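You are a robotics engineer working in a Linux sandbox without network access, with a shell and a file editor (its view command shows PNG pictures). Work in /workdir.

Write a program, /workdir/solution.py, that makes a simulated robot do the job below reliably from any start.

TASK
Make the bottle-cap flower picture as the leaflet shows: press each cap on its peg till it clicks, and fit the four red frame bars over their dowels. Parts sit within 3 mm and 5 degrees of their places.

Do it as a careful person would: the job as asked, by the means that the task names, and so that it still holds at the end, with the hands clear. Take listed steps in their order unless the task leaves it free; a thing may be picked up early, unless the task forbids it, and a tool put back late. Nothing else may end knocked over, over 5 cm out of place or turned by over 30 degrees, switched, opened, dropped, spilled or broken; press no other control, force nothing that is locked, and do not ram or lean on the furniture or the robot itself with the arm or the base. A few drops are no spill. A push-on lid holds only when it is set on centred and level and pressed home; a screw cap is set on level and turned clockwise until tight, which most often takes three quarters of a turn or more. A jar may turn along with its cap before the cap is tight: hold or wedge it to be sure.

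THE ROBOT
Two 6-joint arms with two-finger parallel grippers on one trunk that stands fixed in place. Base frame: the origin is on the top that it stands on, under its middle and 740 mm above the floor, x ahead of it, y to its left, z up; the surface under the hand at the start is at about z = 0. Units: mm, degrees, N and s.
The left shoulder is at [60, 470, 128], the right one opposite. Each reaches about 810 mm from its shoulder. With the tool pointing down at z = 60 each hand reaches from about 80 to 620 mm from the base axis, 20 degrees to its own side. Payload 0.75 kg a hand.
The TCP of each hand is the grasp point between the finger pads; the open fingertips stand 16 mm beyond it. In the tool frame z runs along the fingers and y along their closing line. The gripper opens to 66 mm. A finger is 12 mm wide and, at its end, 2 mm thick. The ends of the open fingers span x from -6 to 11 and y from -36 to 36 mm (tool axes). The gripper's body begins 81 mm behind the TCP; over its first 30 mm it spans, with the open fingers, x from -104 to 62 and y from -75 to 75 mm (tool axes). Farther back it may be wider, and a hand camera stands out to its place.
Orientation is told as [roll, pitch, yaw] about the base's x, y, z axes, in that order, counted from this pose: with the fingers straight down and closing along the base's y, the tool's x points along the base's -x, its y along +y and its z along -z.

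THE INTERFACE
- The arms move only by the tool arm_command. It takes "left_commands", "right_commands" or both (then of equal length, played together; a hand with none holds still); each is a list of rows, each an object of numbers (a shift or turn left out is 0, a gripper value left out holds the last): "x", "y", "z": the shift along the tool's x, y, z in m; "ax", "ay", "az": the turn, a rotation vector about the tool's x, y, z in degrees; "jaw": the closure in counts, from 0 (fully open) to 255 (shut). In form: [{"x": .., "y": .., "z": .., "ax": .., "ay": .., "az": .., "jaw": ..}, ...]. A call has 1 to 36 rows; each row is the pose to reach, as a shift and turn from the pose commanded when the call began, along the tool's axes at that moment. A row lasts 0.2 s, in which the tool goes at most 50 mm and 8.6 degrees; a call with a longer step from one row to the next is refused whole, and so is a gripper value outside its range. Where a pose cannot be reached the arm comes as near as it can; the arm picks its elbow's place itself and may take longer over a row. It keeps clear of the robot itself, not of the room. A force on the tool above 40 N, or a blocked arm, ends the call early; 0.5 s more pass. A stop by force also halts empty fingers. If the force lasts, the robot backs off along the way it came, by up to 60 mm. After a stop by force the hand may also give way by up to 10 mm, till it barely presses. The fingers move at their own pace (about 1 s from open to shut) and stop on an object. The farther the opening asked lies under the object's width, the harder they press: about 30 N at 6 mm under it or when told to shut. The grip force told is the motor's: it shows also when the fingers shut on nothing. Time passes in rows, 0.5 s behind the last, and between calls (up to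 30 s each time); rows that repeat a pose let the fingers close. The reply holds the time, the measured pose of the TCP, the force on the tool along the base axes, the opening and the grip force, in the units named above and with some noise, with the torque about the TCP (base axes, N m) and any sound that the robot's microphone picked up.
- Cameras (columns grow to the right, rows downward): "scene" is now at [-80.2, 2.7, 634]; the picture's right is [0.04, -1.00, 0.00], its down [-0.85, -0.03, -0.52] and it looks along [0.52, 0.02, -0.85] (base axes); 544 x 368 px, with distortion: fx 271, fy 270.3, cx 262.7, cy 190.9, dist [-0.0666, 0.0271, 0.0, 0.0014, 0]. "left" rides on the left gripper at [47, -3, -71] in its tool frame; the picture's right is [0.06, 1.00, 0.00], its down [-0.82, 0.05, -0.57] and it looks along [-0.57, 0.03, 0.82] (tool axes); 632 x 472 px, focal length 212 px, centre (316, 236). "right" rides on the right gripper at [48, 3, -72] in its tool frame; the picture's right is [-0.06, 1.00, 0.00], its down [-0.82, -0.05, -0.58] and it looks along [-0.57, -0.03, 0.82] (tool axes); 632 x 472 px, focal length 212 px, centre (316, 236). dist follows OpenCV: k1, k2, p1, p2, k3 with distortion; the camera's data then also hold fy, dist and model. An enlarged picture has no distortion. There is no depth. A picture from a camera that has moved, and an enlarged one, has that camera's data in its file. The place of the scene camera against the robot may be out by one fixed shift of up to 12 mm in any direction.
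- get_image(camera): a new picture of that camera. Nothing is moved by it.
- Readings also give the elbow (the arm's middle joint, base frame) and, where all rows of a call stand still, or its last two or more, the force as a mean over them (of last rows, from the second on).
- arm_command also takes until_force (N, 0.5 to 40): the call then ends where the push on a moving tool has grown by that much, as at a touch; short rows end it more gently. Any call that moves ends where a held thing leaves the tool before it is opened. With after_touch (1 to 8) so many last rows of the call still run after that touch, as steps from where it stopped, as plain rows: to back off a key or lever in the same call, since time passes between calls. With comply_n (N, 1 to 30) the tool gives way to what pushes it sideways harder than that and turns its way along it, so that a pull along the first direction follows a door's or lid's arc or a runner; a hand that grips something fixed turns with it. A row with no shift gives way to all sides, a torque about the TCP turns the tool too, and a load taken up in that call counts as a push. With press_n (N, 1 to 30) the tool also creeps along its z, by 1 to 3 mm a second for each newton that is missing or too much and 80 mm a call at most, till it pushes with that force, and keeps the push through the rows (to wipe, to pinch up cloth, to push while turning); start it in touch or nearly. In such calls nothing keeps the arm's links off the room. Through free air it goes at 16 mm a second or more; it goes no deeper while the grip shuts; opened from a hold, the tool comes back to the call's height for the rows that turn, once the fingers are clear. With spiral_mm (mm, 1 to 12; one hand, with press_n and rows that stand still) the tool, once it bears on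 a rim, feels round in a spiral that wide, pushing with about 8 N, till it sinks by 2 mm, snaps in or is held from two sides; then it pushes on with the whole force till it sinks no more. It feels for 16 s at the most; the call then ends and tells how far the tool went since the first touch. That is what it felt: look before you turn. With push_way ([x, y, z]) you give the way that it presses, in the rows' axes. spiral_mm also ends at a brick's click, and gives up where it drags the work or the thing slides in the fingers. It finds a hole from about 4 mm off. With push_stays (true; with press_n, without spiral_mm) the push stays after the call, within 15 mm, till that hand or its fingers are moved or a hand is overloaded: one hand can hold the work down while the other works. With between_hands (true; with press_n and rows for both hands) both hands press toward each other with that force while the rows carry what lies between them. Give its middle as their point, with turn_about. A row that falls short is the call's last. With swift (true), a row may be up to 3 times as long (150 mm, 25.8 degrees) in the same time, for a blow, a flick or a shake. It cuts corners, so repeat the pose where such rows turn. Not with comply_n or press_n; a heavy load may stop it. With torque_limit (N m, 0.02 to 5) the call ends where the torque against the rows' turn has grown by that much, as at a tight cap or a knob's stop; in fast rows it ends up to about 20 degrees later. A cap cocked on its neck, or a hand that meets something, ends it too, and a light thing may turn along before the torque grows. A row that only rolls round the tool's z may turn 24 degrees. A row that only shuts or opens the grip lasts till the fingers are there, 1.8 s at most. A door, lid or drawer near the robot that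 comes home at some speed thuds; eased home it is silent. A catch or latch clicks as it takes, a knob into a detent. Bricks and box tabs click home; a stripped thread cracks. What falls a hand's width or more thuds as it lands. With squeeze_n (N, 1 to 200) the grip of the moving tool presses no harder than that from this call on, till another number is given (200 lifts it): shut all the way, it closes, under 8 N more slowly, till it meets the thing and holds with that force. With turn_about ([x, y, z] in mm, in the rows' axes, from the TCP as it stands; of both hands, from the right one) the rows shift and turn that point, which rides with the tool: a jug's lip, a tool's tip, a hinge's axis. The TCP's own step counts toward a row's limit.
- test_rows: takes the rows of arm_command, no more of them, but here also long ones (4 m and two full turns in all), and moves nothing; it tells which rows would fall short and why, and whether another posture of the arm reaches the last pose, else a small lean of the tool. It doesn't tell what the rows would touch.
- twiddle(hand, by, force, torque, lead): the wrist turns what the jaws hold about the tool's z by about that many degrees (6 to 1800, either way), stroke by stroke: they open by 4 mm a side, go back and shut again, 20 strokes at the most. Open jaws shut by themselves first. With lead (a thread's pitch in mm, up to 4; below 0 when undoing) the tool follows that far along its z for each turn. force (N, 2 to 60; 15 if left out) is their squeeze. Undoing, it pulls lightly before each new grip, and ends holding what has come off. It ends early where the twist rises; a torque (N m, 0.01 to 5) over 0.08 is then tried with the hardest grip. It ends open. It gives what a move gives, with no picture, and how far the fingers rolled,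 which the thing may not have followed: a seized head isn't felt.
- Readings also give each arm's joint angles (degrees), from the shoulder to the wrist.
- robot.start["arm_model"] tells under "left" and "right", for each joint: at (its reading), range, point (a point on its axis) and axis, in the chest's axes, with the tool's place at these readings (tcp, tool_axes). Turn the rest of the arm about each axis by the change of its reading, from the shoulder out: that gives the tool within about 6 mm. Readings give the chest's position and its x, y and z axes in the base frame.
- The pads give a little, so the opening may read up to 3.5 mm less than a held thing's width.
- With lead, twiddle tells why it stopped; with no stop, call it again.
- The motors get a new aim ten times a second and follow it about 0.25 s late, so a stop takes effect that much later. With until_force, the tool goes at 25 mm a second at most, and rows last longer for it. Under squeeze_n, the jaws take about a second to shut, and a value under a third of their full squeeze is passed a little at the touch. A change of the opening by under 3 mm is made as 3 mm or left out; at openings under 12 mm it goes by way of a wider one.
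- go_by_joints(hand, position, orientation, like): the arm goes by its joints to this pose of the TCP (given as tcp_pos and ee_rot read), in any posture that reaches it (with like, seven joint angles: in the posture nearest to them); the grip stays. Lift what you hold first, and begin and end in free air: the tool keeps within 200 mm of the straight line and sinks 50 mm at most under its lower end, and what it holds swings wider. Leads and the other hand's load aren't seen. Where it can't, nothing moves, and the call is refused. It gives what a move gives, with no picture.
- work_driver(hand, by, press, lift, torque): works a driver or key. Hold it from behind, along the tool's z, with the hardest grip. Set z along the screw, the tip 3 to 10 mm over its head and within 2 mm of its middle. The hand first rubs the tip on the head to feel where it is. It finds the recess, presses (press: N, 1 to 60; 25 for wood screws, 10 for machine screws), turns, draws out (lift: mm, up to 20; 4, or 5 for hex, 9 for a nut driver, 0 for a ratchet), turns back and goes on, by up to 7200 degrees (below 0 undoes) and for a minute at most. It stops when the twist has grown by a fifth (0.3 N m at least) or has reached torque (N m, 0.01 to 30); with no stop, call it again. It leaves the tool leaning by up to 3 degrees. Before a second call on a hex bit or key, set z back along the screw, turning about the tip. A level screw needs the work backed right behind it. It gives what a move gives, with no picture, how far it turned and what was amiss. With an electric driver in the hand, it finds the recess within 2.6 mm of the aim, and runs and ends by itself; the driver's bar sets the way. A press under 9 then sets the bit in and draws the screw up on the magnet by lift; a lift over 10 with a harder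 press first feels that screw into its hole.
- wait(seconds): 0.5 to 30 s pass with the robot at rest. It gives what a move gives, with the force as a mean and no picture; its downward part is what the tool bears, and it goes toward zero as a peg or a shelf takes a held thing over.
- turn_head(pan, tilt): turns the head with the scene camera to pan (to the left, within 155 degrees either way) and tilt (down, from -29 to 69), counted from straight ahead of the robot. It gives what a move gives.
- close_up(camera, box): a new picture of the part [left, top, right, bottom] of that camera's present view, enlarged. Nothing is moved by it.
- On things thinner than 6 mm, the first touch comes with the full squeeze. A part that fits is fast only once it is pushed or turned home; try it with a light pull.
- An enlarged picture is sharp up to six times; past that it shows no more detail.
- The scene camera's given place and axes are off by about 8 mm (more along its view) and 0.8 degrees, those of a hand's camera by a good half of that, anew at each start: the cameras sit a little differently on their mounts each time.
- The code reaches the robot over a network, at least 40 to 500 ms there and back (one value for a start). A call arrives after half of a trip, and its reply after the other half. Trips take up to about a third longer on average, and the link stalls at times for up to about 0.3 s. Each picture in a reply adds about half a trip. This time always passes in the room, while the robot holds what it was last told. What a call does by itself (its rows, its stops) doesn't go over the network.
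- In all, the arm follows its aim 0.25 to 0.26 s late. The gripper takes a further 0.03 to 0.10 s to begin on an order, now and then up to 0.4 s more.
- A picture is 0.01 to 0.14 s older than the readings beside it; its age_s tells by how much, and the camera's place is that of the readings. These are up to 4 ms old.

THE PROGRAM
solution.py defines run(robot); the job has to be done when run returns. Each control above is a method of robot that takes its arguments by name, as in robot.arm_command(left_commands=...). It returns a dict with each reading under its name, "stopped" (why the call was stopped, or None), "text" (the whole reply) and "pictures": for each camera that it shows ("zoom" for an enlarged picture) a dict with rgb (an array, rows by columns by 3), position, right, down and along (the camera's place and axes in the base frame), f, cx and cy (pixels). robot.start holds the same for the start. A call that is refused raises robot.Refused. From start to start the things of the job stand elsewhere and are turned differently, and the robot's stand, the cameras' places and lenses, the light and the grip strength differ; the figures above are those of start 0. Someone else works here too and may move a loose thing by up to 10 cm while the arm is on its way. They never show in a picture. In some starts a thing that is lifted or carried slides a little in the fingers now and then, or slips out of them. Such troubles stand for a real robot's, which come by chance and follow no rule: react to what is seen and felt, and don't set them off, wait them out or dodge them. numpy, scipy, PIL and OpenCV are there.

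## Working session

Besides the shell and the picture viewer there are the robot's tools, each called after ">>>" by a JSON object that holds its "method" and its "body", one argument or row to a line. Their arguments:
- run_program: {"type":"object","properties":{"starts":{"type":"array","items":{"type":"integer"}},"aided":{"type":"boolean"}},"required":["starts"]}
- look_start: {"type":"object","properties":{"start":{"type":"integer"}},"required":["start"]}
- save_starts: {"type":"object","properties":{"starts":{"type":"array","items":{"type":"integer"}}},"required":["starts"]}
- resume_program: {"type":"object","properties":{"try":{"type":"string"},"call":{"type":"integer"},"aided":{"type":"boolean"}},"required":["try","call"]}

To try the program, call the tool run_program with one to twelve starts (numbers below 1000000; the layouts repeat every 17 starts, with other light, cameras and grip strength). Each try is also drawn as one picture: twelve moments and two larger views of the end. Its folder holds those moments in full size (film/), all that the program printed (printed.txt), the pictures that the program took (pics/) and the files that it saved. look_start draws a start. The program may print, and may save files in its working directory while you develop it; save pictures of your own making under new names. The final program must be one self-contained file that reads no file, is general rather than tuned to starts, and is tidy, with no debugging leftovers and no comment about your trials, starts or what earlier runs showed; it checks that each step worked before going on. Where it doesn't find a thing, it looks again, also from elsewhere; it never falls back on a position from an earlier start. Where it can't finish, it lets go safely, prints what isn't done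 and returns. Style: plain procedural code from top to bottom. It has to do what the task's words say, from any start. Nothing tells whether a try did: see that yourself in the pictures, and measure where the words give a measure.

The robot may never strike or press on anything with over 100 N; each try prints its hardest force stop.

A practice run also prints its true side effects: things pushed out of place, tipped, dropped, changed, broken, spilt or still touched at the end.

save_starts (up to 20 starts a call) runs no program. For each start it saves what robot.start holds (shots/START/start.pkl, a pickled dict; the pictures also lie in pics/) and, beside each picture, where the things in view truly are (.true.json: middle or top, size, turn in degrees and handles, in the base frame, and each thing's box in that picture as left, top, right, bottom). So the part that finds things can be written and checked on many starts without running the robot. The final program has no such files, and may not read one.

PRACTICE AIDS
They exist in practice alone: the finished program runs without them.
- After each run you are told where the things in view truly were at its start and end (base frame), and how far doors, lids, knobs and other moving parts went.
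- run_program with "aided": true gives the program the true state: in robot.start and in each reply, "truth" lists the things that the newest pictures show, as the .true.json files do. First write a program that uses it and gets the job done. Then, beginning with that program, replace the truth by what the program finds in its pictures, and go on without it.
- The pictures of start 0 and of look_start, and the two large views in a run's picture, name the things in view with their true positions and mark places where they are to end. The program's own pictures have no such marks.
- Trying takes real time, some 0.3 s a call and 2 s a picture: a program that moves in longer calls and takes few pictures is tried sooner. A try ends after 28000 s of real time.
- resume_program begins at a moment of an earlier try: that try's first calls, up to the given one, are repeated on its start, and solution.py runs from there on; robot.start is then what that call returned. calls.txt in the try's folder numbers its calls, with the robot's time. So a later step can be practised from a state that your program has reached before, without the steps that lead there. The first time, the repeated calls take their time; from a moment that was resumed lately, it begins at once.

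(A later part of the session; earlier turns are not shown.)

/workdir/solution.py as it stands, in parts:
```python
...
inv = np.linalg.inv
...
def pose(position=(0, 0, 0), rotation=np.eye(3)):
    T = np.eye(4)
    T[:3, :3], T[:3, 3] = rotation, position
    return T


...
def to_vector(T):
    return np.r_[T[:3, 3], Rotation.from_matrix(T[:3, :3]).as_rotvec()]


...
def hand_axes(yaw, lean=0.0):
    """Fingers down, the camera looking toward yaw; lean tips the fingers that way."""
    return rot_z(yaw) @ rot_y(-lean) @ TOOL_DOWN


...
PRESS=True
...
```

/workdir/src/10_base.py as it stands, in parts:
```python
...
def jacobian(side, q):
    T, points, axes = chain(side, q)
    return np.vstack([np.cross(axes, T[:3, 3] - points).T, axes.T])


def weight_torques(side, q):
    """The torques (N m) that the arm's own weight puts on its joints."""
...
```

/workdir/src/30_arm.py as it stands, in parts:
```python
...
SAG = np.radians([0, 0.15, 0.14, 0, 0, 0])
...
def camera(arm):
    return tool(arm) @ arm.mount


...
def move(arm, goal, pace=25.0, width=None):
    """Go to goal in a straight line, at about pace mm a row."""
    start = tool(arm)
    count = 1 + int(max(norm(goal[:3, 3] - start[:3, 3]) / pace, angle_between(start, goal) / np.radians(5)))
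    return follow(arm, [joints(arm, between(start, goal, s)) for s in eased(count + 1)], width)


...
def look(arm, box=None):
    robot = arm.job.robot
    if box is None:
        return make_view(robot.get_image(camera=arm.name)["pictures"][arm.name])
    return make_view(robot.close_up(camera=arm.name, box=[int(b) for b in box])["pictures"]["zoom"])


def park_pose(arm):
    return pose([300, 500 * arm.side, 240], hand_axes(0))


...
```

```bash
cd /workdir; ls; ls src dev runs; wc -l src/*.py; cat src/10_base.py
```

```text
dev
mm.py
mont.py
pics
runs
shots
solution.py
src
start0
v
dev:
V.pkl
V2.pkl
b1.py
b2.py
b3.py
b4.py
common.py
e1.py
e2.py
e3.py
e4.py
f1.py
k1.py
k10.py
k11.py
k2.py
k3.py
k4.py
k5.py
k6.py
k7.py
k8.py
k9.py
kin.py
trk.py

runs:
002_start1
003_start0
004_start0
005_start0
005_start1
006_start0
007_start0
008_start0

src:
10_base.py
20_vision.py
30_arm.py
  153 src/10_base.py
  218 src/20_vision.py
  196 src/30_arm.py
  567 total
"""Bottle-cap flower picture: press 14 caps on their pegs and fit the four frame bars.

Lengths are in mm and angles in radians.  Poses are 4 x 4 matrices.  The board's frame has its
origin on the table under the board's middle, x toward the flowers' heads and y to the left.
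"""
from types import SimpleNamespace

import cv2
import numpy as np
from scipy.optimize import least_squares
from scipy.spatial.transform import Rotation

# ---------------------------------------------------------------- the kit

BOARD_TOP = 12.0
BOARD_HALF = np.array([114.6, 159.5])
RING_R = 21.04
PEG_R, PEG_H = 11.8, 9.0
DOWEL_H = 13.0
CAP_R, CAP_H = 14.0, 13.0
BAR_W, BAR_H = 18.0, 14.0
BAR_LENGTH = {"long": 320.0, "short": 193.0}
BAR_HOLE = {"long": 110.0, "short": 60.0}


def flower(x, y, first_petal):
    turns = np.radians(first_petal - 72 * np.arange(5))
    return [(x, y)] + [(x + 38 * np.cos(a), y + 38 * np.sin(a)) for a in turns]


PEGS = np.array(flower(30, 74, 10) + flower(34, -52, -10) + [(-40, 8), (-42, -112)])

# ---------------------------------------------------------------- geometry

UP = np.array([0.0, 0.0, 1.0])
TOOL_DOWN = np.diag([-1.0, 1.0, -1.0])
inv = np.linalg.inv
norm = np.linalg.norm


def rot_x(a):
    return np.array([[1, 0, 0], [0, np.cos(a), -np.sin(a)], [0, np.sin(a), np.cos(a)]])


def rot_y(a):
    return np.array([[np.cos(a), 0, np.sin(a)], [0, 1, 0], [-np.sin(a), 0, np.cos(a)]])


def rot_z(a):
    return np.array([[np.cos(a), -np.sin(a), 0], [np.sin(a), np.cos(a), 0], [0, 0, 1]])


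def pose(position=(0, 0, 0), rotation=np.eye(3)):
    T = np.eye(4)
    T[:3, :3], T[:3, 3] = rotation, position
    return T


def from_vector(v):
    return pose(v[:3], cv2.Rodrigues(np.array(v[3:], float))[0])


def to_vector(T):
    return np.r_[T[:3, 3], Rotation.from_matrix(T[:3, :3]).as_rotvec()]


def apply(T, points):
    return np.asarray(points, float) @ T[:3, :3].T + T[:3, 3]


def raised(T, height):
    return pose([0, 0, height]) @ T


def between(A, B, share):
    turn = Rotation.from_matrix(A[:3, :3].T @ B[:3, :3]).as_rotvec()
    return pose(A[:3, 3] + share * (B[:3, 3] - A[:3, 3]), A[:3, :3] @ cv2.Rodrigues(share * turn)[0])


def angle_between(A, B):
    return np.arccos(np.clip((np.trace(A[:3, :3].T @ B[:3, :3]) - 1) / 2, -1, 1))


def heading(T):
    return np.arctan2(T[1, 0], T[0, 0])


def wrap(angle, period=2 * np.pi):
    return (angle + period / 2) % period - period / 2


def circle(count):
    t = np.linspace(0, 2 * np.pi, count, endpoint=False)
    return np.c_[np.cos(t), np.sin(t), 0 * t]


def hand_axes(yaw, lean=0.0):
    """Fingers down, the camera looking toward yaw; lean tips the fingers that way."""
    return rot_z(yaw) @ rot_y(-lean) @ TOOL_DOWN


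# ---------------------------------------------------------------- the arms' kinematics

SHOULDER = np.array([60.0, 470.0, 128.0])
UPPER_ARM = np.array([59.55, 0.0, 300.0])
FOREARM, WRIST_TO_TCP = 300.0, 199.7
JOINT_LOW = np.radians([-150, -75, 22, -80, 8, -168])
JOINT_HIGH = np.radians([150, 66, 168, 80, 120, 168])


def chain(side, q):
    """The tool's pose as the motors read it, with a point on each joint's axis and the axes."""
    R = rot_z(-side * q[0])
    shoulder, across = SHOULDER * [1, side, 1], R[:, 1]
    elbow = shoulder + R @ rot_y(q[1]) @ UPPER_ARM
    R = R @ rot_y(q[1] + q[2] - np.pi / 2)
    wrist = elbow + FOREARM * R[:, 0]
    R = R @ rot_x(-side * q[3])
    axes = [-side * UP, across, across, -side * R[:, 0], R[:, 1]]
    R = R @ rot_y(q[4]) @ rot_x(-side * q[5])
    T = pose(wrist + WRIST_TO_TCP * R[:, 0], R @ rot_y(np.pi / 2))
    return T, np.array([shoulder, shoulder, elbow, wrist, wrist, wrist]), np.array(axes + [-side * R[:, 0]])


def solve_joints(side, T):
    """Joint angles, elbow up, for a tool pose; beyond its reach the arm is stretched out."""
    w = T[:3, 3] - WRIST_TO_TCP * T[:3, 2] - SHOULDER * [1, side, 1]
    upper, offset = norm(UPPER_ARM), np.arctan2(UPPER_ARM[0], UPPER_ARM[2])
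    waist = np.arctan2(w[1], w[0])
    bend = np.arccos(np.clip((w @ w - upper ** 2 - FOREARM ** 2) / (2 * upper * FOREARM), -1, 1))
    rise = np.arctan2(w[2], norm(w[:2])) + np.arctan2(FOREARM * np.sin(bend), upper + FOREARM * np.cos(bend))
    M = (rot_z(waist) @ rot_y(bend - rise)).T @ T[:3, :3] @ rot_y(-np.pi / 2)
    return np.array([-side * waist, np.pi / 2 - rise - offset, bend + offset,
                     -side * np.arctan2(M[1, 0], -M[2, 0]), np.arccos(np.clip(M[0, 0], -1, 1)),
                     -side * np.arctan2(M[0, 1], M[0, 2])])


def jacobian(side, q):
    T, points, axes = chain(side, q)
    return np.vstack([np.cross(axes, T[:3, 3] - points).T, axes.T])


def weight_torques(side, q):
    """The torques (N m) that the arm's own weight puts on its joints."""
    T, points, axes = chain(side, q)
    masses = [(2, 0.8, 0.3 * points[1] + 0.7 * points[2]), (3, 0.75, (points[2] + points[3]) / 2),
              (6, 0.9, apply(T, [-10, 0, -110]))]
    torques = np.zeros(6)
    for last, kg, at in masses:
        torques[:last] -= 9.81e-3 * kg * (np.cross(at - points, UP) * axes).sum(1)[:last]
    return torques
```

```bash
cd /workdir; cat src/20_vision.py
```

```text
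# ---------------------------------------------------------------- pictures and edges


def make_view(picture):
    axes = np.c_[picture["right"], picture["down"], picture["along"]]
    u, _, v = np.linalg.svd(axes)
    image = cv2.GaussianBlur(np.asarray(picture["rgb"], np.float32), (0, 0), 0.7)
    return SimpleNamespace(told=pose(picture["position"], u @ v), f=picture["f"], image=image,
                           centre=np.array([picture["cx"], picture["cy"]]) - 0.5,
                           size=np.array(image.shape[1::-1]))


def pixels(view, points):
    """Project points that are given in the camera's frame."""
    return view.centre + view.f * points[..., :2] / np.maximum(points[..., 2:], 1e-3)


def in_view(view, points, margin=0):
    uv = pixels(view, points)
    return (points[..., 2] > 12) & (uv > margin).all(-1) & (uv < view.size - 1 - margin).all(-1)


def sample(image, uv):
    grid = np.asarray(uv, np.float32).reshape(len(uv), -1, 2)
    colours = cv2.remap(image, grid[..., 0], grid[..., 1], cv2.INTER_LINEAR, borderMode=cv2.BORDER_REPLICATE)
    return colours.reshape(*uv.shape[:-1], -1)


def logs(colours):
    return np.log(colours + 6)


def find_edges(view, X, points, along, outward, reach, accept):
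    """Seek an outline within reach (mm) of where the pose X (thing to camera) puts it.

    accept(inside, outside) judges the colours on an edge's two sides.  Returns the points whose
    edge was found, with its pixel and normal, and how many points lay in view.
    """
    seen = in_view(view, apply(X, points), 4)
    points, along, outward = points[seen], along[seen], outward[seen]
    if not len(points):
        return SimpleNamespace(view=view, points=points, uv=np.zeros((0, 2)), normal=np.zeros((0, 2)), tried=0)
    Q = apply(X, points)
    uv = pixels(view, Q)
    tangent = pixels(view, apply(X, points + 0.05 * along)) - uv
    normal = tangent[:, ::-1] * [1, -1] / (norm(tangent, axis=1, keepdims=True) + 1e-12)
    normal *= np.sign(((pixels(view, apply(X, points + 0.05 * outward)) - uv) * normal).sum(1, keepdims=True))
    reach = np.clip(reach * view.f / Q[:, 2:], 1.5, 90)
    gap = 5
    steps = np.arange(-int(2 * reach.max()) - gap - 1, int(2 * reach.max()) + gap + 2) * 0.5
    profile = sample(view.image, uv[:, None] + steps[:, None] * normal[:, None])
    inside, outside, steps = profile[:, :-2 * gap], profile[:, 2 * gap:], steps[gap:-gap]
    change = (outside - inside) / (norm(outside - inside, axis=2, keepdims=True) + 1e-6)
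    slope = ((profile[:, gap + 1:1 - gap] - profile[:, gap - 1:-1 - gap]) * change).sum(2)
    good = accept(inside, outside) & (abs(steps) <= reach)
    good[:, 1:-1] &= (slope[:, 1:-1] >= slope[:, :-2]) & (slope[:, 1:-1] > slope[:, 2:])
    good[:, [0, -1]] = False
    score = np.where(good, slope * (1 - 0.5 * (steps / reach) ** 2), 0)
    k = np.nonzero(score.max(1) > 1.5)[0]
    j = score.argmax(1)[k]
    before, peak, after = slope[k, j - 1], slope[k, j], slope[k, j + 1]
    shift = steps[j] + 0.25 * (before - after) / np.minimum(before - 2 * peak + after, -1e-6)
    return SimpleNamespace(view=view, points=points[k], uv=uv[k] + shift[:, None] * normal[k],
                           normal=normal[k], tried=len(points))


def fit_outline(outline, guess, spread, reaches, start=None):
    """Fit a pose (thing to camera) to the edges that outline(pose, reach) finds.

    spread tells how far guess may be off, as shifts along and turns about the thing's own axes.
    """
    X = guess if start is None else start
    for reach in reaches:
        found = outline(X, reach)
        for _ in range(4):
            info = np.diag(1 / np.square(spread))
            pull = -info @ to_vector(inv(guess) @ X)
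            misses = []
            for e in found:
                Q = apply(X, e.points)
                per_mm = e.view.f / Q[:, 2]
                miss = ((pixels(e.view, Q) - e.uv) * e.normal).sum(1)
                G = np.c_[e.normal, -(e.normal * Q[:, :2]).sum(1) / Q[:, 2]] * per_mm[:, None] @ X[:3, :3]
                J = np.c_[G, np.cross(e.points, G)]
                scale = np.maximum(0.4 * reach * per_mm, 0.4)
                weight = 1 / (scale * (1 + (miss / scale) ** 2)) ** 2
                info = info + J.T @ (J * weight[:, None])
                pull = pull - J.T @ (miss * weight)
                misses.append(abs(miss) / np.maximum(0.3 * per_mm, 0.8))
            X = X @ from_vector(np.linalg.solve(info, pull))
    hits = np.array([(m < 1).sum() for m in misses])
    tried = np.array([e.tried for e in found])
    return SimpleNamespace(X=X, cover=inv(info), hits=hits.sum(), share=hits.sum() / max(tried.sum(), 1),
                           shares=hits / np.maximum(tried, 1), found=found)


def flatten(view, camera, low, high, cell, z):
    """The picture laid out on the level z, rows along x and columns along y, and what it covers."""
    x, y = np.meshgrid(np.arange(low[0], high[0], cell), np.arange(low[1], high[1], cell), indexing="ij")
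    Q = apply(inv(camera), np.stack([x, y, 0 * x + z], -1))
    return sample(view.image, pixels(view, Q)), in_view(view, Q)


# ---------------------------------------------------------------- the board


def is_pale(colours):
    l = logs(colours)
    return (abs(l[..., 0] - l[..., 1]) < 0.27) & (abs(l[..., 2] - l[..., 1]) < 0.22)


def ring_edge(inside, outside):
    d = logs(inside) - logs(outside)
    return (d[..., 1] < -0.2) & (d[..., 2] - d[..., 1] > 0.13) & (d[..., 0] - d[..., 1] > 0.06) & is_pale(outside)


def rim_edge(inside, outside):
    d = logs(outside) - logs(inside)
    return (d[..., 2] < -0.2) & (d[..., 1] > -1.4) & (d[..., 0] - d[..., 1] < 0.45) & is_pale(inside)


def board_marks():
    """Points and outward directions of the printed rings and of the board's rim."""
    outward = np.tile(circle(60), (len(PEGS), 1))
    rings = np.c_[np.repeat(PEGS, 60, 0), np.full(len(outward), BOARD_TOP)] + RING_R * outward
    free = (norm(rings[:, None, :2] - PEGS, axis=2) < RING_R + 1.5).sum(1) < 2
    sides = np.repeat(circle(4).round(), 60, 0)
    run = np.tile(np.linspace(-0.98, 0.98, 60), 4)[:, None] * np.cross(UP, sides)
    rim = (sides + run) * np.r_[BOARD_HALF, 0] + BOARD_TOP * UP
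    return [(rings[free], outward[free], ring_edge), (rim, sides, rim_edge)]


BOARD_MARKS = board_marks()


def track_board(view, guess, reaches=(5, 2.5, 1.2, 0.7), capped=(), start=None):
    """The board's pose in the camera's frame; capped lists the pegs that carry a cap."""
    eye = inv(guess)[:3, 3]
    radii = np.where(np.isin(np.arange(len(PEGS)), capped), CAP_R, PEG_R) + 1
    marks = []
    for points, outward, accept in BOARD_MARKS:
        clear = np.ones(len(points), bool)
        for z in (CAP_H / 2, CAP_H):
            sight = points + (eye - points) * z / (eye[2] - BOARD_TOP)
            clear &= (norm(sight[:, None, :2] - PEGS, axis=2) > radii).all(1)
        marks.append((points[clear], outward[clear], accept))

    def outline(X, reach):
        return [find_edges(view, X, p, np.cross(UP, n), n, reach, accept) for p, n, accept in marks]

    return fit_outline(outline, guess, [40, 40, 30, 0.1, 0.1, 0.2], reaches, start)


def search_board(view, camera, centre, capped=()):
    """Find the board anywhere round centre, given a rough pose of the camera."""
    cell, half = 3, 260
    low = np.asarray(centre[:2]) - half
    image, seen = flatten(view, camera, low, low + 2 * half, cell, BOARD_TOP)
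    l = logs(image)
    purple = (l[..., 0] - l[..., 1] > 0.07) & (l[..., 2] - l[..., 1] > 0.12) & (image.max(2) > 45) & seen
    purple = cv2.GaussianBlur(purple.astype(np.float32), (0, 0), 1.2)
    x, y = np.mgrid[-44:45, -44:45] * cell
    guesses = []
    for yaw in np.radians(np.arange(-24, 25, 4)):
        pegs = PEGS @ rot_z(yaw)[:2, :2].T
        d = np.hypot(x[..., None] - pegs[:, 0], y[..., None] - pegs[:, 1]).min(2)
        pattern = np.select([d < 10, d < RING_R, d < RING_R + 15], [-0.3, 1, -0.6], 0).astype(np.float32)
        score = cv2.filter2D(purple, -1, pattern, borderType=cv2.BORDER_CONSTANT)
        at = low + cell * np.array(np.unravel_index(score.argmax(), score.shape))
        guesses.append((score.max(), inv(camera) @ pose([*at, 0], rot_z(yaw))))
    guesses.sort(key=lambda g: -g[0])
    best = None
    for tilt in ([0, 0], [0.05, 0], [-0.05, 0], [0, 0.05], [0, -0.05]):
        for _, guess in guesses[:3]:
            fit = track_board(view, guess @ from_vector([0, 0, 0, *tilt, 0]), (10, 6, 3, 1.5, 0.7), capped)
            if best is None or fit.hits > best.hits:
                best = fit
            if best.share > 0.6 and best.hits > 200:
                return best
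    return best if best.share > 0.4 and best.hits > 150 else None


# ---------------------------------------------------------------- the fingers

TIP = 16.0
FINGER_EDGES = [([4.9, -0.1, 16.14], [-4.9, -0.18, 15.86], [0, -1, 0]),
                ([4.89, 1.63, 16.14], [8.97, 10.59, -4], [1, 0, 0.5]),
                ([-4.9, -0.18, 15.86], [-11.82, 1.78, -4], [-0.3, -1, 0])]


def finger_edge(inside, outside):
    return (outside.sum(-1) > 1.7 * inside.sum(-1)) & (inside.max(-1) < 100) & is_pale(outside)


def fit_fingers(shots, mount):
    """The camera's pose in the tool's frame, from views of the fingers at known openings."""
    def outline(X, reach):
        found = []
        for view, width in shots:
            for mirror in ([1, 1, 1], [1, -1, 1]):
                for a, b, outward in FINGER_EDGES:
                    points = (np.linspace(a, b, 20)[2:-2] + [0, width / 2, 0]) * mirror
                    along = np.tile(points[1] - points[0], (len(points), 1))
                    found.append(find_edges(view, X, points, along, 0 * along + np.multiply(outward, mirror),
                                            reach, finger_edge))
        return found

    best = None
    for shift in np.vstack([np.zeros(3), 5 * np.eye(3), -5 * np.eye(3)]):
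        fit = fit_outline(outline, inv(mount), [6, 6, 6, 0.005, 0.005, 0.005], (9, 6, 4, 2, 1, 0.5),
                          inv(mount) @ pose(shift))
        if best is None or fit.hits > best.hits:
            best = fit
        if best.share > 0.7:
            break
    return best
```

```bash
cd /workdir; cat src/30_arm.py; cat dev/e4.py; cat dev/common.py
```

```text
# ---------------------------------------------------------------- moving the arms

SAG = np.radians([0, 0.15, 0.14, 0, 0, 0])
FRICTION = np.radians([0.33, 0.87, 0.52, 0.2, 0.25, 0.38])
LEVER = np.array([500, 500, 350, 200, 200, 120])
OPEN = 66.0


class Setback(Exception):
    """A step did not work; the job may go on with a fresh attempt."""


def make_arm(job, name, side):
    arm = SimpleNamespace(job=job, name=name, side=side, offsets=np.zeros(6), base=np.eye(4), command=None,
                          extra=np.zeros((3, 6)), sightings=[], parked=False)
    note(arm, job.robot.start)
    arm.mount = inv(chain(side, arm.q)[0]) @ make_view(job.robot.start["pictures"][name]).told
    return arm


def note(arm, reply):
    axes = Rotation.from_euler("xyz", reply[arm.name + "_ee_rot"], degrees=True).as_matrix() @ TOOL_DOWN
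    arm.q = solve_joints(arm.side, pose(reply[arm.name + "_tcp_pos"], axes))
    arm.width = reply[arm.name + "_width"]
    arm.force = np.array(reply[arm.name + "_force"])
    arm.reply = reply


def tool(arm, q=None):
    """Where the tool truly is."""
    return arm.base @ chain(arm.side, (arm.q if q is None else q) + arm.offsets)[0]


def camera(arm):
    return tool(arm) @ arm.mount


def joints(arm, T):
    """The joint readings at which the tool is truly at T."""
    return solve_joints(arm.side, inv(arm.base) @ T) - arm.offsets


def reachable(arm, T, margin=0.0):
    q = joints(arm, T)
    return bool((q > JOINT_LOW + margin).all() and (q < JOINT_HIGH - margin).all())


def aim(arm, q, way=0):
    """The joint command that brings the soft joints to q, each sliding the given way."""
    way = np.zeros(6, int) + way
    return q - SAG * weight_torques(arm.side, q) + way * FRICTION + arm.extra[way, np.arange(6)]


def jump(arm, T):
    """Go by the joints; this also fixes what the commanded pose is."""
    command = chain(arm.side, aim(arm, joints(arm, T)))[0]
    angles = Rotation.from_matrix(command[:3, :3] @ TOOL_DOWN).as_euler("xyz", degrees=True)
    note(arm, arm.job.robot.go_by_joints(hand=arm.name, position=command[:3, 3].tolist(),
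                                         orientation=angles.tolist()))
    arm.command, arm.parked = command, False


def send(arm, commands, width=None, **options):
    """Play joint commands as rows, splitting steps that are too long."""
    poses = [arm.command]
    for q in commands:
        last, T = poses[-1], chain(arm.side, q)[0]
        count = 1 + int(max(norm(T[:3, 3] - last[:3, 3]) / 48, angle_between(last, T) / np.radians(8.3)))
        poses += [between(last, T, (i + 1) / count) for i in range(count)]
    arm.parked = False
    for first in range(1, len(poses), 36):
        rows = []
        for T in poses[first:first + 36]:
            v = to_vector(inv(arm.command) @ T)
            rows.append(dict(zip(("x", "y", "z", "ax", "ay", "az"), np.r_[v[:3] / 1000, np.degrees(v[3:])].tolist())))
            if width is not None:
                rows[-1]["jaw"] = int(round(255 * (1 - width / OPEN)))
        note(arm, arm.job.robot.arm_command(**{arm.name + "_commands": rows}, **options))
        arm.command = poses[first + len(rows) - 1]
        if arm.reply["stopped"]:
            arm.command = chain(arm.side, aim(arm, arm.q))[0]
            raise Setback(f"the {arm.name} arm was stopped: {arm.reply['stopped']}")


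def grip(arm, width):
    """Set the opening while the arm rests in the middle of its friction."""
    send(arm, [aim(arm, arm.q)])
    note(arm, arm.job.robot.arm_command(**{arm.name + "_commands": [{"jaw": int(round(255 * (1 - width / OPEN)))}] * 2}))


def follow(arm, path, width=None):
    """Run through joint readings, leading each joint by its friction."""
    commands, way, last = [], np.zeros(6, int), arm.q
    for q in path:
        way = np.where(abs(q - last) * LEVER > 0.1, np.sign(q - last), way).astype(int)
        commands.append(aim(arm, q, way))
        last = q
    send(arm, commands + commands[-1:], width)
    return way


def eased(count):
    return (1 - np.cos(np.pi * np.arange(1, count + 1) / count)) / 2


def move(arm, goal, pace=25.0, width=None):
    """Go to goal in a straight line, at about pace mm a row."""
    start = tool(arm)
    count = 1 + int(max(norm(goal[:3, 3] - start[:3, 3]) / pace, angle_between(start, goal) / np.radians(5)))
    return follow(arm, [joints(arm, between(start, goal, s)) for s in eased(count + 1)], width)


def settle(arm, goal, tolerance=0.6, points=((0, 0, TIP),), tries=8):
    """Nudge the arm till the given points of the tool are within tolerance of where goal puts them."""
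    target = joints(arm, goal)
    for attempt in range(tries + 1):
        miss = norm((apply(goal, points) - apply(tool(arm), points)) * [1, 1, 0.6], axis=1).max()
        if miss < tolerance or attempt == tries:
            return miss
        start = arm.q
        way = np.where(abs(target - start) * LEVER > 0.35 * tolerance, np.sign(target - start), 0).astype(int)
        send(arm, [aim(arm, start + (target - start) * abs(way) * s, way) for s in (0, 0.5, 1, 1)])
        arm.extra[way, np.arange(6)] += 0.5 * abs(way) * np.clip(target - arm.q, -0.004, 0.004)
        arm.extra[1:] = np.clip(arm.extra[1:], -FRICTION, FRICTION)
        arm.extra[0] = arm.extra[1:].mean(0)


def look(arm, box=None):
    robot = arm.job.robot
    if box is None:
        return make_view(robot.get_image(camera=arm.name)["pictures"][arm.name])
    return make_view(robot.close_up(camera=arm.name, box=[int(b) for b in box])["pictures"]["zoom"])


def park_pose(arm):
    return pose([300, 500 * arm.side, 240], hand_axes(0))


# ---------------------------------------------------------------- calibration

FINGER_BOX = (190, 120, 442, 308)


def calibrate(arm):
    """Fit the joints' zero errors and the arm's footing to all sightings of the board."""
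    spread = np.r_[np.radians([0.01, 2.5, 2.5, 6, 3, 3]), 20, 20, 6, np.radians([0.3, 0.3, 4]),
                   0.3, 0.3, 0.3, np.radians([0.25, 0.25, 0.25])]

    def misfit(z):
        x = z * spread
        base, mount = from_vector(x[6:12]), arm.seen_mount @ from_vector(x[12:])
        errors = [to_vector(inv(seen) @ base @ chain(arm.side, q + x[:6])[0] @ mount) for q, seen in arm.sightings]
        return np.r_[(np.array(errors) / [0.5, 0.5, 0.5, 0.0025, 0.0025, 0.0025]).ravel(), z]

    fit = least_squares(misfit, getattr(arm, "solution", np.zeros(len(spread))), max_nfev=10)
    arm.solution, x = fit.x, fit.x * spread
    arm.offsets, arm.base, arm.mount = x[:6], from_vector(x[6:12]), arm.seen_mount @ from_vector(x[12:])
    return np.sqrt(np.mean(fit.fun ** 2))


def sight_board(arm, view):
    """The camera's true pose, told by the board in this view, or None."""
    job = arm.job
    fit = track_board(view, inv(camera(arm)) @ job.board, capped=job.capped)
    if fit.share < 0.45 or fit.hits < 150:
        fit = search_board(view, camera(arm), job.board[:3, 3], job.capped)
    return None if fit is None else job.board @ inv(fit.X)


def get_to_know(arm):
    """Look at the fingers and at the board from several postures to learn where the hand truly is."""
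    job, side = arm.job, arm.side
    arm.seen_mount = arm.mount
    stations = [(-50, 90, 150, 55, 0), (-60, 20, 95, 0, 0), (-40, 190, 110, 95, -10), (10, 40, 90, 130, 10),
                (-110, 110, 90, 20, -15)]
    for number, (x, y, z, yaw, lean) in enumerate(stations):
        goal = job.board @ pose([x, side * y, z], hand_axes(np.radians(-side * yaw), np.radians(lean)))
        if not reachable(arm, goal):
            continue
        move(arm, goal, 30)
        if number == 1:
            shots = []
            for width in (20, OPEN):
                grip(arm, width)
                shots.append((look(arm, FINGER_BOX), arm.width))
            fit = fit_fingers(shots, arm.mount)
            print(arm.name, "fingers", fit.share, to_vector(inv(fit.X) @ inv(arm.mount)).round(3))
            arm.seen_mount = inv(fit.X)
        seen = sight_board(arm, look(arm))
        if seen is not None:
            print(arm.name, "seen", (to_vector(inv(camera(arm)) @ seen) * [1, 1, 1, 57, 57, 57]).round(1))
            arm.sightings.append((arm.q, seen))
            rms = calibrate(arm)
    print(arm.name, rms, np.degrees(arm.offsets).round(2), (to_vector(arm.base) * [1, 1, 1, 57, 57, 57]).round(2))


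import pickle
def run(robot):
    job=SimpleNamespace(robot=robot,capped=[])
    arms=[make_arm(job,'left',1),make_arm(job,'right',-1)]
    LOG={}
    for a in arms: jump(a,park_pose(a))
    robot.turn_head(pan=0,tilt=55)
    p=robot.get_image(camera='scene')['pictures']['scene']; v=make_view(p)
    def zoom(P):
        uv=pixels(v,apply(inv(v.told),P)); lo=np.maximum(uv.min(0),0); hi=np.minimum(uv.max(0),v.size)
        return make_view(robot.close_up(camera='scene',box=[int(x) for x in (*lo,*hi)])['pictures']['zoom'])
    z=zoom([[x,y,0] for x in (100,560) for y in (-240,240)])
    fit=search_board(z,z.told,[330,0]); B=z.told@fit.X
    print('board',fit.share,fit.hits,(to_vector(B)*[1,1,1,57.3,57.3,57.3]).round(2))
    job.board=pose([*B[:2,3],0],rot_z(heading(B))); LOG['board']=job.board; LOG['eye']=job.board@inv(fit.X)
    for s in (1,-1): zoom([[x,s*y,0] for x in (30,750) for y in (130,620)])
    zoom([[B[0,3]+230,y,z] for y in (-200,200) for z in (0,300)])
    for a in arms:
        get_to_know(a); LOG[a.name]=(a.sightings,a.seen_mount,a.offsets,a.base,a.mount)
        if PRESS:
          for P,yaw in ((apply(job.board,[-150,a.side*60,0]),-a.side*70),(apply(job.board,[-85,a.side*20,BOARD_TOP]),0)):
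            T=pose(P+[0,0,TIP+8],hand_axes(np.radians(yaw)))
            move(a,raised(T,60),width=0); move(a,T); print('settle',settle(a,T)); q0=a.q; T0=tool(a); R=[]
            try:
                for d in list(range(2,16,2))+list(range(18,60,4)):
                    send(a,[aim(a,joints(a,raised(T,-d)),np.sign(joints(a,raised(T,-d))-q0).astype(int))]*3)
                    R.append((a.q,solve_joints(a.side,a.command),a.force,a.reply[a.name+'_moment'])); print(d,(apply(tool(a),[0,0,TIP])-P).round(1),a.force,np.degrees(R[-1][1]-aim(a,a.q)).round(2))
                    if a.force[2]>28: break
            except Setback as e: print(e)
            LOG['press',a.name,yaw]=R
            move(a,raised(T,80))
        move(a,park_pose(a),30)
    pickle.dump(LOG,open('log.pkl','wb'))
import numpy as np, cv2, pickle, json, glob
from scipy.spatial.transform import Rotation as Rot
from scipy.optimize import least_squares
from scipy.ndimage import map_coordinates
def camT(p):
    T=np.eye(4); R=np.c_[p['right'],p['down'],p['along']]; u,_,v=np.linalg.svd(R); T[:3,:3]=u@v; T[:3,3]=p['position']; return T
def proj(p,T,P):
    q=(np.asarray(P,float)-T[:3,3])@T[:3,:3]
    return np.stack([p['cx']+p['f']*q[...,0]/q[...,2],p['cy']+p['f']*q[...,1]/q[...,2]],-1)
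def back(p,T,uv,z):
    uv=np.asarray(uv,float)
    d=np.stack([(uv[...,0]-p['cx'])/p['f'],(uv[...,1]-p['cy'])/p['f'],np.ones(uv.shape[:-1])],-1)@T[:3,:3].T
    return T[:3,3]+d*((z-T[2,3])/d[...,2])[...,None]
def loadpic(f):
    p=json.load(open(f[:-4]+'.json')); p={k:(np.array(v) if isinstance(v,list) else v) for k,v in p.items()}
    p['rgb']=cv2.imread(f)[:,:,::-1].copy(); return p
def ortho(p,T,z,xr,yr,s):
    xs=np.arange(xr[1],xr[0],-1/s); ys=np.arange(yr[1],yr[0],-1/s)
    Y,X=np.meshgrid(ys,xs); uv=proj(p,T,np.stack([X,Y,X*0+z],-1)).astype(np.float32)
    return cv2.remap(p['rgb'],uv[...,0],uv[...,1],cv2.INTER_LINEAR)
def save(f,im): cv2.imwrite(f,im[:,:,::-1] if im.ndim==3 else im)
```

```bash
cd /workdir; sed -i 's/^BOARD_TOP = 12.0/BOARD_TOP = 15.0/' src/10_base.py; ls runs/008_start0 runs/008_start0/pics | head -60; cat runs/008_start0/printed.txt | head -150
```

```text
runs/008_start0:
calls.txt
film
film.png
log.pkl
pics
printed.txt
solution.py

runs/008_start0/pics:
000_left.json
000_left.png
000_right.json
000_right.png
000_scene.json
000_scene.png
005_scene.json
005_scene.png
006_zoom.json
006_zoom.png
007_zoom.json
007_zoom.png
008_zoom.json
008_zoom.png
009_zoom.json
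009_zoom.png
012_left.json
012_left.png
017_zoom.json
017_zoom.png
020_zoom.json
020_zoom.png
021_left.json
021_left.png
024_left.json
024_left.png
026_left.json
026_left.png
029_left.json
029_left.png
082_right.json
082_right.png
087_zoom.json
087_zoom.png
090_zoom.json
090_zoom.png
091_right.json
091_right.png
094_right.json
094_right.png
097_right.json
097_right.png
099_right.json
099_right.png
board 0.9390862944162437 740 [ 3.4795e+02 -1.8850e+01  1.5750e+01  1.1000e-01 -2.6000e-01 -7.0000e-02]
left seen [-2.3  0.1  6.5 -0.2 -0.8 -2.7]
left fingers 0.6458333333333334 [-2.304 -0.285  1.678 -0.     0.003  0.   ]
left seen [-0.9  1.3 -0.9  0.5 -0.3 -0.3]
left seen [ 1.2  0.3 -1.7  0.2  0.1 -0.1]
left seen [ 1.2 -2.9 -2.7  0.1  0.4  0.3]
left seen [ 0.  -0.7 -0.5 -0.   0.   0. ]
left 0.9241747735998076 [-0.    0.28 -0.4   2.19 -0.93  0.84] [ 4.92 -1.03 -2.61 -0.04 -0.03  0.75]
settle 0.31967312731952224
2 [ 1.9 -0.3  5.5] [-2.3  3.6  1.8] [-0.04  0.8  -0.45 -0.16  0.07  0.17]
4 [1.4 1.9 1.9] [-0.4 -0.6  2.6] [-0.06  0.83  0.05 -0.04  0.13  0.07]
6 [ 1.5  1.8 -0.3] [ 0.5 -0.7  1.4] [-0.05  0.85 -0.02 -0.03  0.29  0.06]
8 [ 1.4  1.8 -2.5] [-0.4  1.3  4.9] [-0.06  0.77  0.06 -0.02  0.18  0.04]
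10 [ 1.4  1.8 -2.5] [-1.4  0.8  7.7] [-0.02  0.96  0.18 -0.14 -0.12  0.14]
12 [ 1.4  1.8 -2.5] [-2.   2.3 12.9] [-0.02  1.15  0.29 -0.14 -0.42  0.14]
14 [ 1.3  1.8 -2.5] [-0.7  3.  14.5] [-0.03  1.35  0.39 -0.14 -0.72  0.13]
18 [ 1.4  1.8 -2.4] [-2.4  5.8 18.6] [-0.03  1.85  0.41 -0.13 -1.04  0.12]
22 [ 1.4  1.8 -2.4] [-3.3  8.  25.2] [-0.03  2.31  0.48 -0.13 -1.48  0.12]
26 [ 1.3  1.8 -2.4] [-3.2  9.1 31.1] [-0.04  2.78  0.57 -0.13 -1.93  0.1 ]
settle 1.4537978771111957
2 [-0.   2.3  5. ] [-0.9  3.   1. ] [-0.28  1.04 -0.3  -0.15  0.23 -0.24]
4 [0.3 1.9 2.6] [-0.2  0.2  1.5] [-0.25  0.98 -0.26 -0.19  0.35 -0.21]
6 [0.6 1.5 1.7] [-0.9 -0.7  1.8] [-0.22  1.04 -0.15 -0.23  0.27 -0.17]
8 [0.9 1.3 0.4] [-1.  -1.7  5.9] [-0.19  1.03  0.01 -0.23  0.12 -0.15]
10 [0.9 1.3 0.4] [-0.4 -0.4  9.3] [-0.19  1.17  0.16 -0.23 -0.17 -0.15]
12 [0.9 1.2 0.4] [-2.2  4.   9.8] [-0.2   1.3   0.33 -0.23 -0.47 -0.16]
14 [0.8 0.7 0.4] [-1.5  1.7 11.9] [-0.24  1.53  0.32 -0.22 -0.47 -0.11]
18 [ 1.5 -0.7  0.7] [-1.7  1.8 16.9] [-0.24  1.87  0.57 -0.2  -0.6  -0.12]
22 [ 2.2 -1.7  0.7] [-0.6  2.7 19.6] [-0.19  2.18  0.83 -0.24 -0.85 -0.06]
26 [ 2.3 -2.   0.7] [-1.7  3.5 22.9] [-0.22  2.7   0.69 -0.18 -0.88 -0.12]
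30 [ 2.6 -3.   0.5] [-3.1  4.7 25.6] [-0.22  3.02  0.89 -0.21 -1.09 -0.11]
34 [ 3.1 -4.1  0.6] [-4.5  8.2 29.6] [-0.21  3.35  1.11 -0.25 -1.32 -0.08]
right seen [-6.  -3.  -1.3  0.1  2.  -2.8]
right fingers 0.6458333333333334 [-1.508  3.676 -1.887  0.    -0.004 -0.   ]
right seen [ 4.2  3.   2.  -0.1 -0.3 -0.2]
right seen [-0.2 -0.7 -2.2  0.1  0.2  0.1]
right seen [-2.3 -3.6 -2.5  0.  -0.2 -0.3]
right seen [ 0.8 -1.1 -1.  -0.1  0.   0. ]
right 1.1513410797608772 [-0.    0.56 -0.88 -0.19  0.85 -3.56] [ 2.51 -5.42 -1.38  0.2   0.12 -0.12]
settle 0.5701657686338207
2 [-1.3 -1.   4.8] [-0.2  1.1  1.6] [-0.42  0.83  0.06  0.18  0.02 -0.38]
4 [-1.2 -1.1  2.6] [-0.3  1.1  2.1] [-0.41  0.88 -0.05  0.19  0.18 -0.38]
6 [-1.  -1.4  0.4] [-1.3 -0.2  3. ] [-0.35  0.78  0.07  0.16 -0.04 -0.2 ]
8 [-0.8 -1.1 -1.9] [-1.6 -1.2  0.9] [-0.34  0.69  0.15  0.16 -0.03 -0.29]
10 [-0.6 -0.7 -2.9] [-1.  -2.1  5.7] [-0.33  0.72  0.32  0.16 -0.23 -0.28]
12 [-0.6 -0.7 -2.9] [-2.3 -4.2  9.6] [-0.33  0.93  0.43  0.16 -0.55 -0.28]
14 [-0.6 -0.7 -2.9] [-1.2 -1.5 12.5] [-0.33  1.14  0.54  0.16 -0.86 -0.28]
18 [-0.5 -0.8 -2.9] [-1.8 -5.9 21.6] [-0.34  1.68  0.55  0.18 -1.21 -0.29]
22 [-0.5 -0.8 -2.9] [-3.8 -7.8 25.9] [-0.35  2.16  0.66  0.19 -1.7  -0.3 ]
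26 [-0.5 -0.7 -2.9] [ -3.6 -10.3  32.8] [-0.35  2.65  0.76  0.2  -2.19 -0.31]
settle 0.7792844756509497
2 [0.8 0.2 6.9] [-2.9 -6.4  1.1] [-0.27  0.7  -0.32  0.22  0.04 -0.42]
4 [1.6 1.9 5.4] [-2.2 -3.7  1. ] [-0.27  0.63 -0.08  0.2  -0.05 -0.3 ]
6 [0.6 0.  1.9] [-0.2  0.7  1.7] [-0.23  0.72  0.37  0.07  0.08 -0.31]
8 [ 0.6 -0.2  0.8] [0.  1.3 2.1] [-0.2   0.88  0.27  0.03  0.11 -0.27]
10 [ 0.5 -0.4 -0. ] [-1.4 -0.9  8.1] [-0.18  0.94  0.42 -0.03 -0.23 -0.22]
12 [ 0.5 -0.3 -0. ] [-0.6 -1.5 10.1] [-0.19  1.08  0.58 -0.03 -0.54 -0.22]
14 [ 0.7  0.2 -0. ] [-0.8 -1.8 11.4] [-0.2   1.3   0.61 -0.01 -0.56 -0.24]
18 [ 1.1  1.4 -0.2] [-1.2 -1.7 16. ] [-0.2   1.61  0.87 -0.03 -0.81 -0.13]
22 [ 1.4  1.9 -0.2] [-0.6 -2.5 20.5] [-0.18  2.12  0.8  -0.09 -0.84 -0.18]
26 [ 1.4  2.3 -0.2] [-2.  -4.3 24.6] [-0.19  2.62  0.78 -0.1  -1.   -0.18]
30 [ 1.9  3.3 -0.3] [-4.  -7.2 27.8] [-0.18  2.98  0.97 -0.13 -1.23 -0.05]
34 [ 2.5  4.5 -0.3] [-4.1 -6.5 32. ] [-0.16  3.37  1.11 -0.18 -1.35 -0.1 ]
```

View /workdir/start0/pics/000_scene.png

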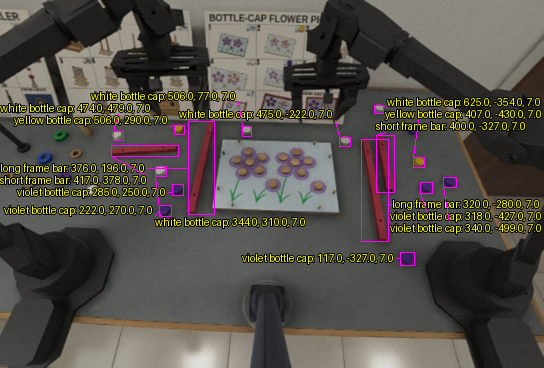

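```bash
cd /workdir; cat > dev/lib.py <<'E'
import glob,pickle,json,sys
exec(''.join(open(f).read() for f in sorted(glob.glob('/workdir/src/[0-8]*.py'))))
def loadpic(f):
    p=json.load(open(f[:-4]+'.json')); p={k:(np.array(v) if isinstance(v,list) else v) for k,v in p.items()}
    p['rgb']=cv2.imread(f)[:,:,::-1].copy(); return p
def save(f,im):
    im=np.clip(im,0,255).astype(np.uint8); cv2.imwrite(f,im[:,:,::-1] if im.ndim==3 else im)
np.set_printoptions(suppress=True,linewidth=200,precision=3)
E
cat > dev/k12.py <<'E'
exec(open('/workdir/dev/lib.py').read())
L=pickle.load(open('runs/008_start0/log.pkl','rb'))
D=[];Tq=[]
for k,R in L.items():
    if k[0]!='press': continue
    s=1 if k[1]=='left' else -1
    for q,c,F,M in R:
        J=jacobian(s,q); tau=J[:3].T@F/1000+J[3:].T@np.array(M)
        D.append(np.degrees(c-q+SAG*weight_torques(s,q))); Tq.append(tau)
D=np.array(D);Tq=np.array(Tq)
for j in range(6):
    A=np.c_[Tq[:,j],np.ones(len(D))]; x=np.linalg.lstsq(A,D[:,j],rcond=None)[0]
    print(j,'deg/Nm',x,'res',(A@x-D[:,j]).std(), 'range',Tq[:,j].min(),Tq[:,j].max(),'kp',57.3/x[0])
print(np.c_[D,Tq][:22].round(2))
E
python3 dev/k12.py
```

```text
0 deg/Nm [ 0.004 -0.223] res 0.08506231648173875 range -0.27404999999999985 0.75896 kp 13007.150044138278
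1 deg/Nm [-0.181  0.556] res 0.21138491203156776 range -14.207691902215798 0.12535235408204026 kp -316.536625775057
2 deg/Nm [-0.176 -0.015] res 0.18029982440122574 range -5.9510798511862415 1.9530661579562978 kp -325.41778403273264
3 deg/Nm [-0.265  0.016] res 0.15101184834444412 range -0.12595674896918657 0.39665122652835744 kp -216.17559004496349
4 deg/Nm [-0.723  0.087] res 0.288513448063024 range -0.14969234791747463 2.970338017376064 kp -79.26302800294232
5 deg/Nm [-1.799 -0.149] res 0.1296321178778347 range -0.04955511195547894 0.07308144194218959 kp -31.846397841066263
[[ -0.11   0.8   -0.4   -0.15   0.01   0.08   0.41  -0.3    1.04   0.2    0.9    0.06]
 [ -0.14   0.84   0.1   -0.03   0.07  -0.01   0.23  -1.18  -0.8    0.05  -0.05   0.02]
 [ -0.13   0.85   0.03  -0.02   0.23  -0.02  -0.16  -0.62  -0.56  -0.07  -0.07   0.05]
 [ -0.14   0.78   0.11  -0.02   0.12  -0.04  -0.03  -2.05  -0.79  -0.05   0.27   0.02]
 [ -0.09   0.97   0.23  -0.13  -0.18   0.06   0.49  -3.23  -1.48   0.12   0.33  -0.01]
 [ -0.09   1.16   0.34  -0.13  -0.48   0.06   0.48  -5.24  -2.12   0.18   0.79   0.03]
 [ -0.11   1.35   0.44  -0.13  -0.78   0.05  -0.13  -5.9   -2.41  -0.13   0.88   0.01]
 [ -0.11   1.85   0.46  -0.13  -1.1    0.04   0.21  -7.24  -2.22   0.03   1.63  -0.02]
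 [ -0.1    2.32   0.54  -0.12  -1.54   0.04   0.24  -9.63  -2.8    0.08   2.4    0.01]
 [ -0.11   2.78   0.62  -0.12  -1.99   0.02   0.04 -11.96  -3.77  -0.     2.79   0.02]
 [ -0.29   1.07  -0.37  -0.1    0.27  -0.3   -0.26  -0.27   0.6   -0.09   0.58   0.07]
 [ -0.26   1.    -0.34  -0.14   0.4   -0.27   0.01  -0.7   -0.31   0.04   0.09   0.04]
 [ -0.23   1.07  -0.22  -0.18   0.31  -0.23   0.52  -0.86  -0.51   0.29   0.03   0.04]
 [ -0.21   1.06  -0.06  -0.18   0.16  -0.21   0.76  -2.98  -1.88   0.34  -0.1    0.04]
 [ -0.21   1.2    0.08  -0.18  -0.12  -0.21   0.21  -4.56  -2.5    0.12   0.15   0.05]
 [ -0.21   1.33   0.26  -0.18  -0.43  -0.21   0.16  -4.31  -1.15   0.13   1.15   0.03]
 [ -0.26   1.56   0.25  -0.17  -0.42  -0.17   0.31  -5.59  -2.45   0.19   0.69   0.03]
 [ -0.26   1.9    0.49  -0.16  -0.56  -0.17   0.43  -8.08  -3.77   0.15   0.75  -0.02]
 [ -0.21   2.2    0.75  -0.19  -0.81  -0.12  -0.27  -9.41  -4.41  -0.05   0.84  -0.01]
 [ -0.24   2.72   0.62  -0.13  -0.84  -0.18   0.08 -10.92  -4.95   0.06   1.1   -0.02]
 [ -0.23   3.04   0.82  -0.17  -1.04  -0.16   0.5  -12.1   -5.18   0.24   1.46  -0.03]
 [ -0.22   3.37   1.04  -0.2   -1.28  -0.14   0.46 -13.79  -5.19   0.29   2.18  -0.05]]
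```

```bash
cd /workdir; python3 - <<'E'
s=open('dev/e4.py').read()
i=s.index("        if PRESS:"); j=s.index("        move(a,park_pose(a),30)")
s=s[:i]+"""        move(a,pose([250,a.side*330,170],hand_axes(0)),30); look(a); LOG['v',a.name,0]=camera(a)
        move(a,pose([330,a.side*330,70],hand_axes(0)),30); look(a); LOG['v',a.name,1]=camera(a)
"""+s[j:]
open('dev/e5.py','w').write(s)
s=open('src/30_arm.py').read()
s=s.replace("""            print(arm.name, "seen", (to_vector(inv(camera(arm)) @ seen) * [1, 1, 1, 57, 57, 57]).round(1))\n""","")
open('src/30_arm.py','w').write(s)
E
(cat src/[123]*.py; cat dev/e5.py) > solution.py
```

```text
(no output)
```

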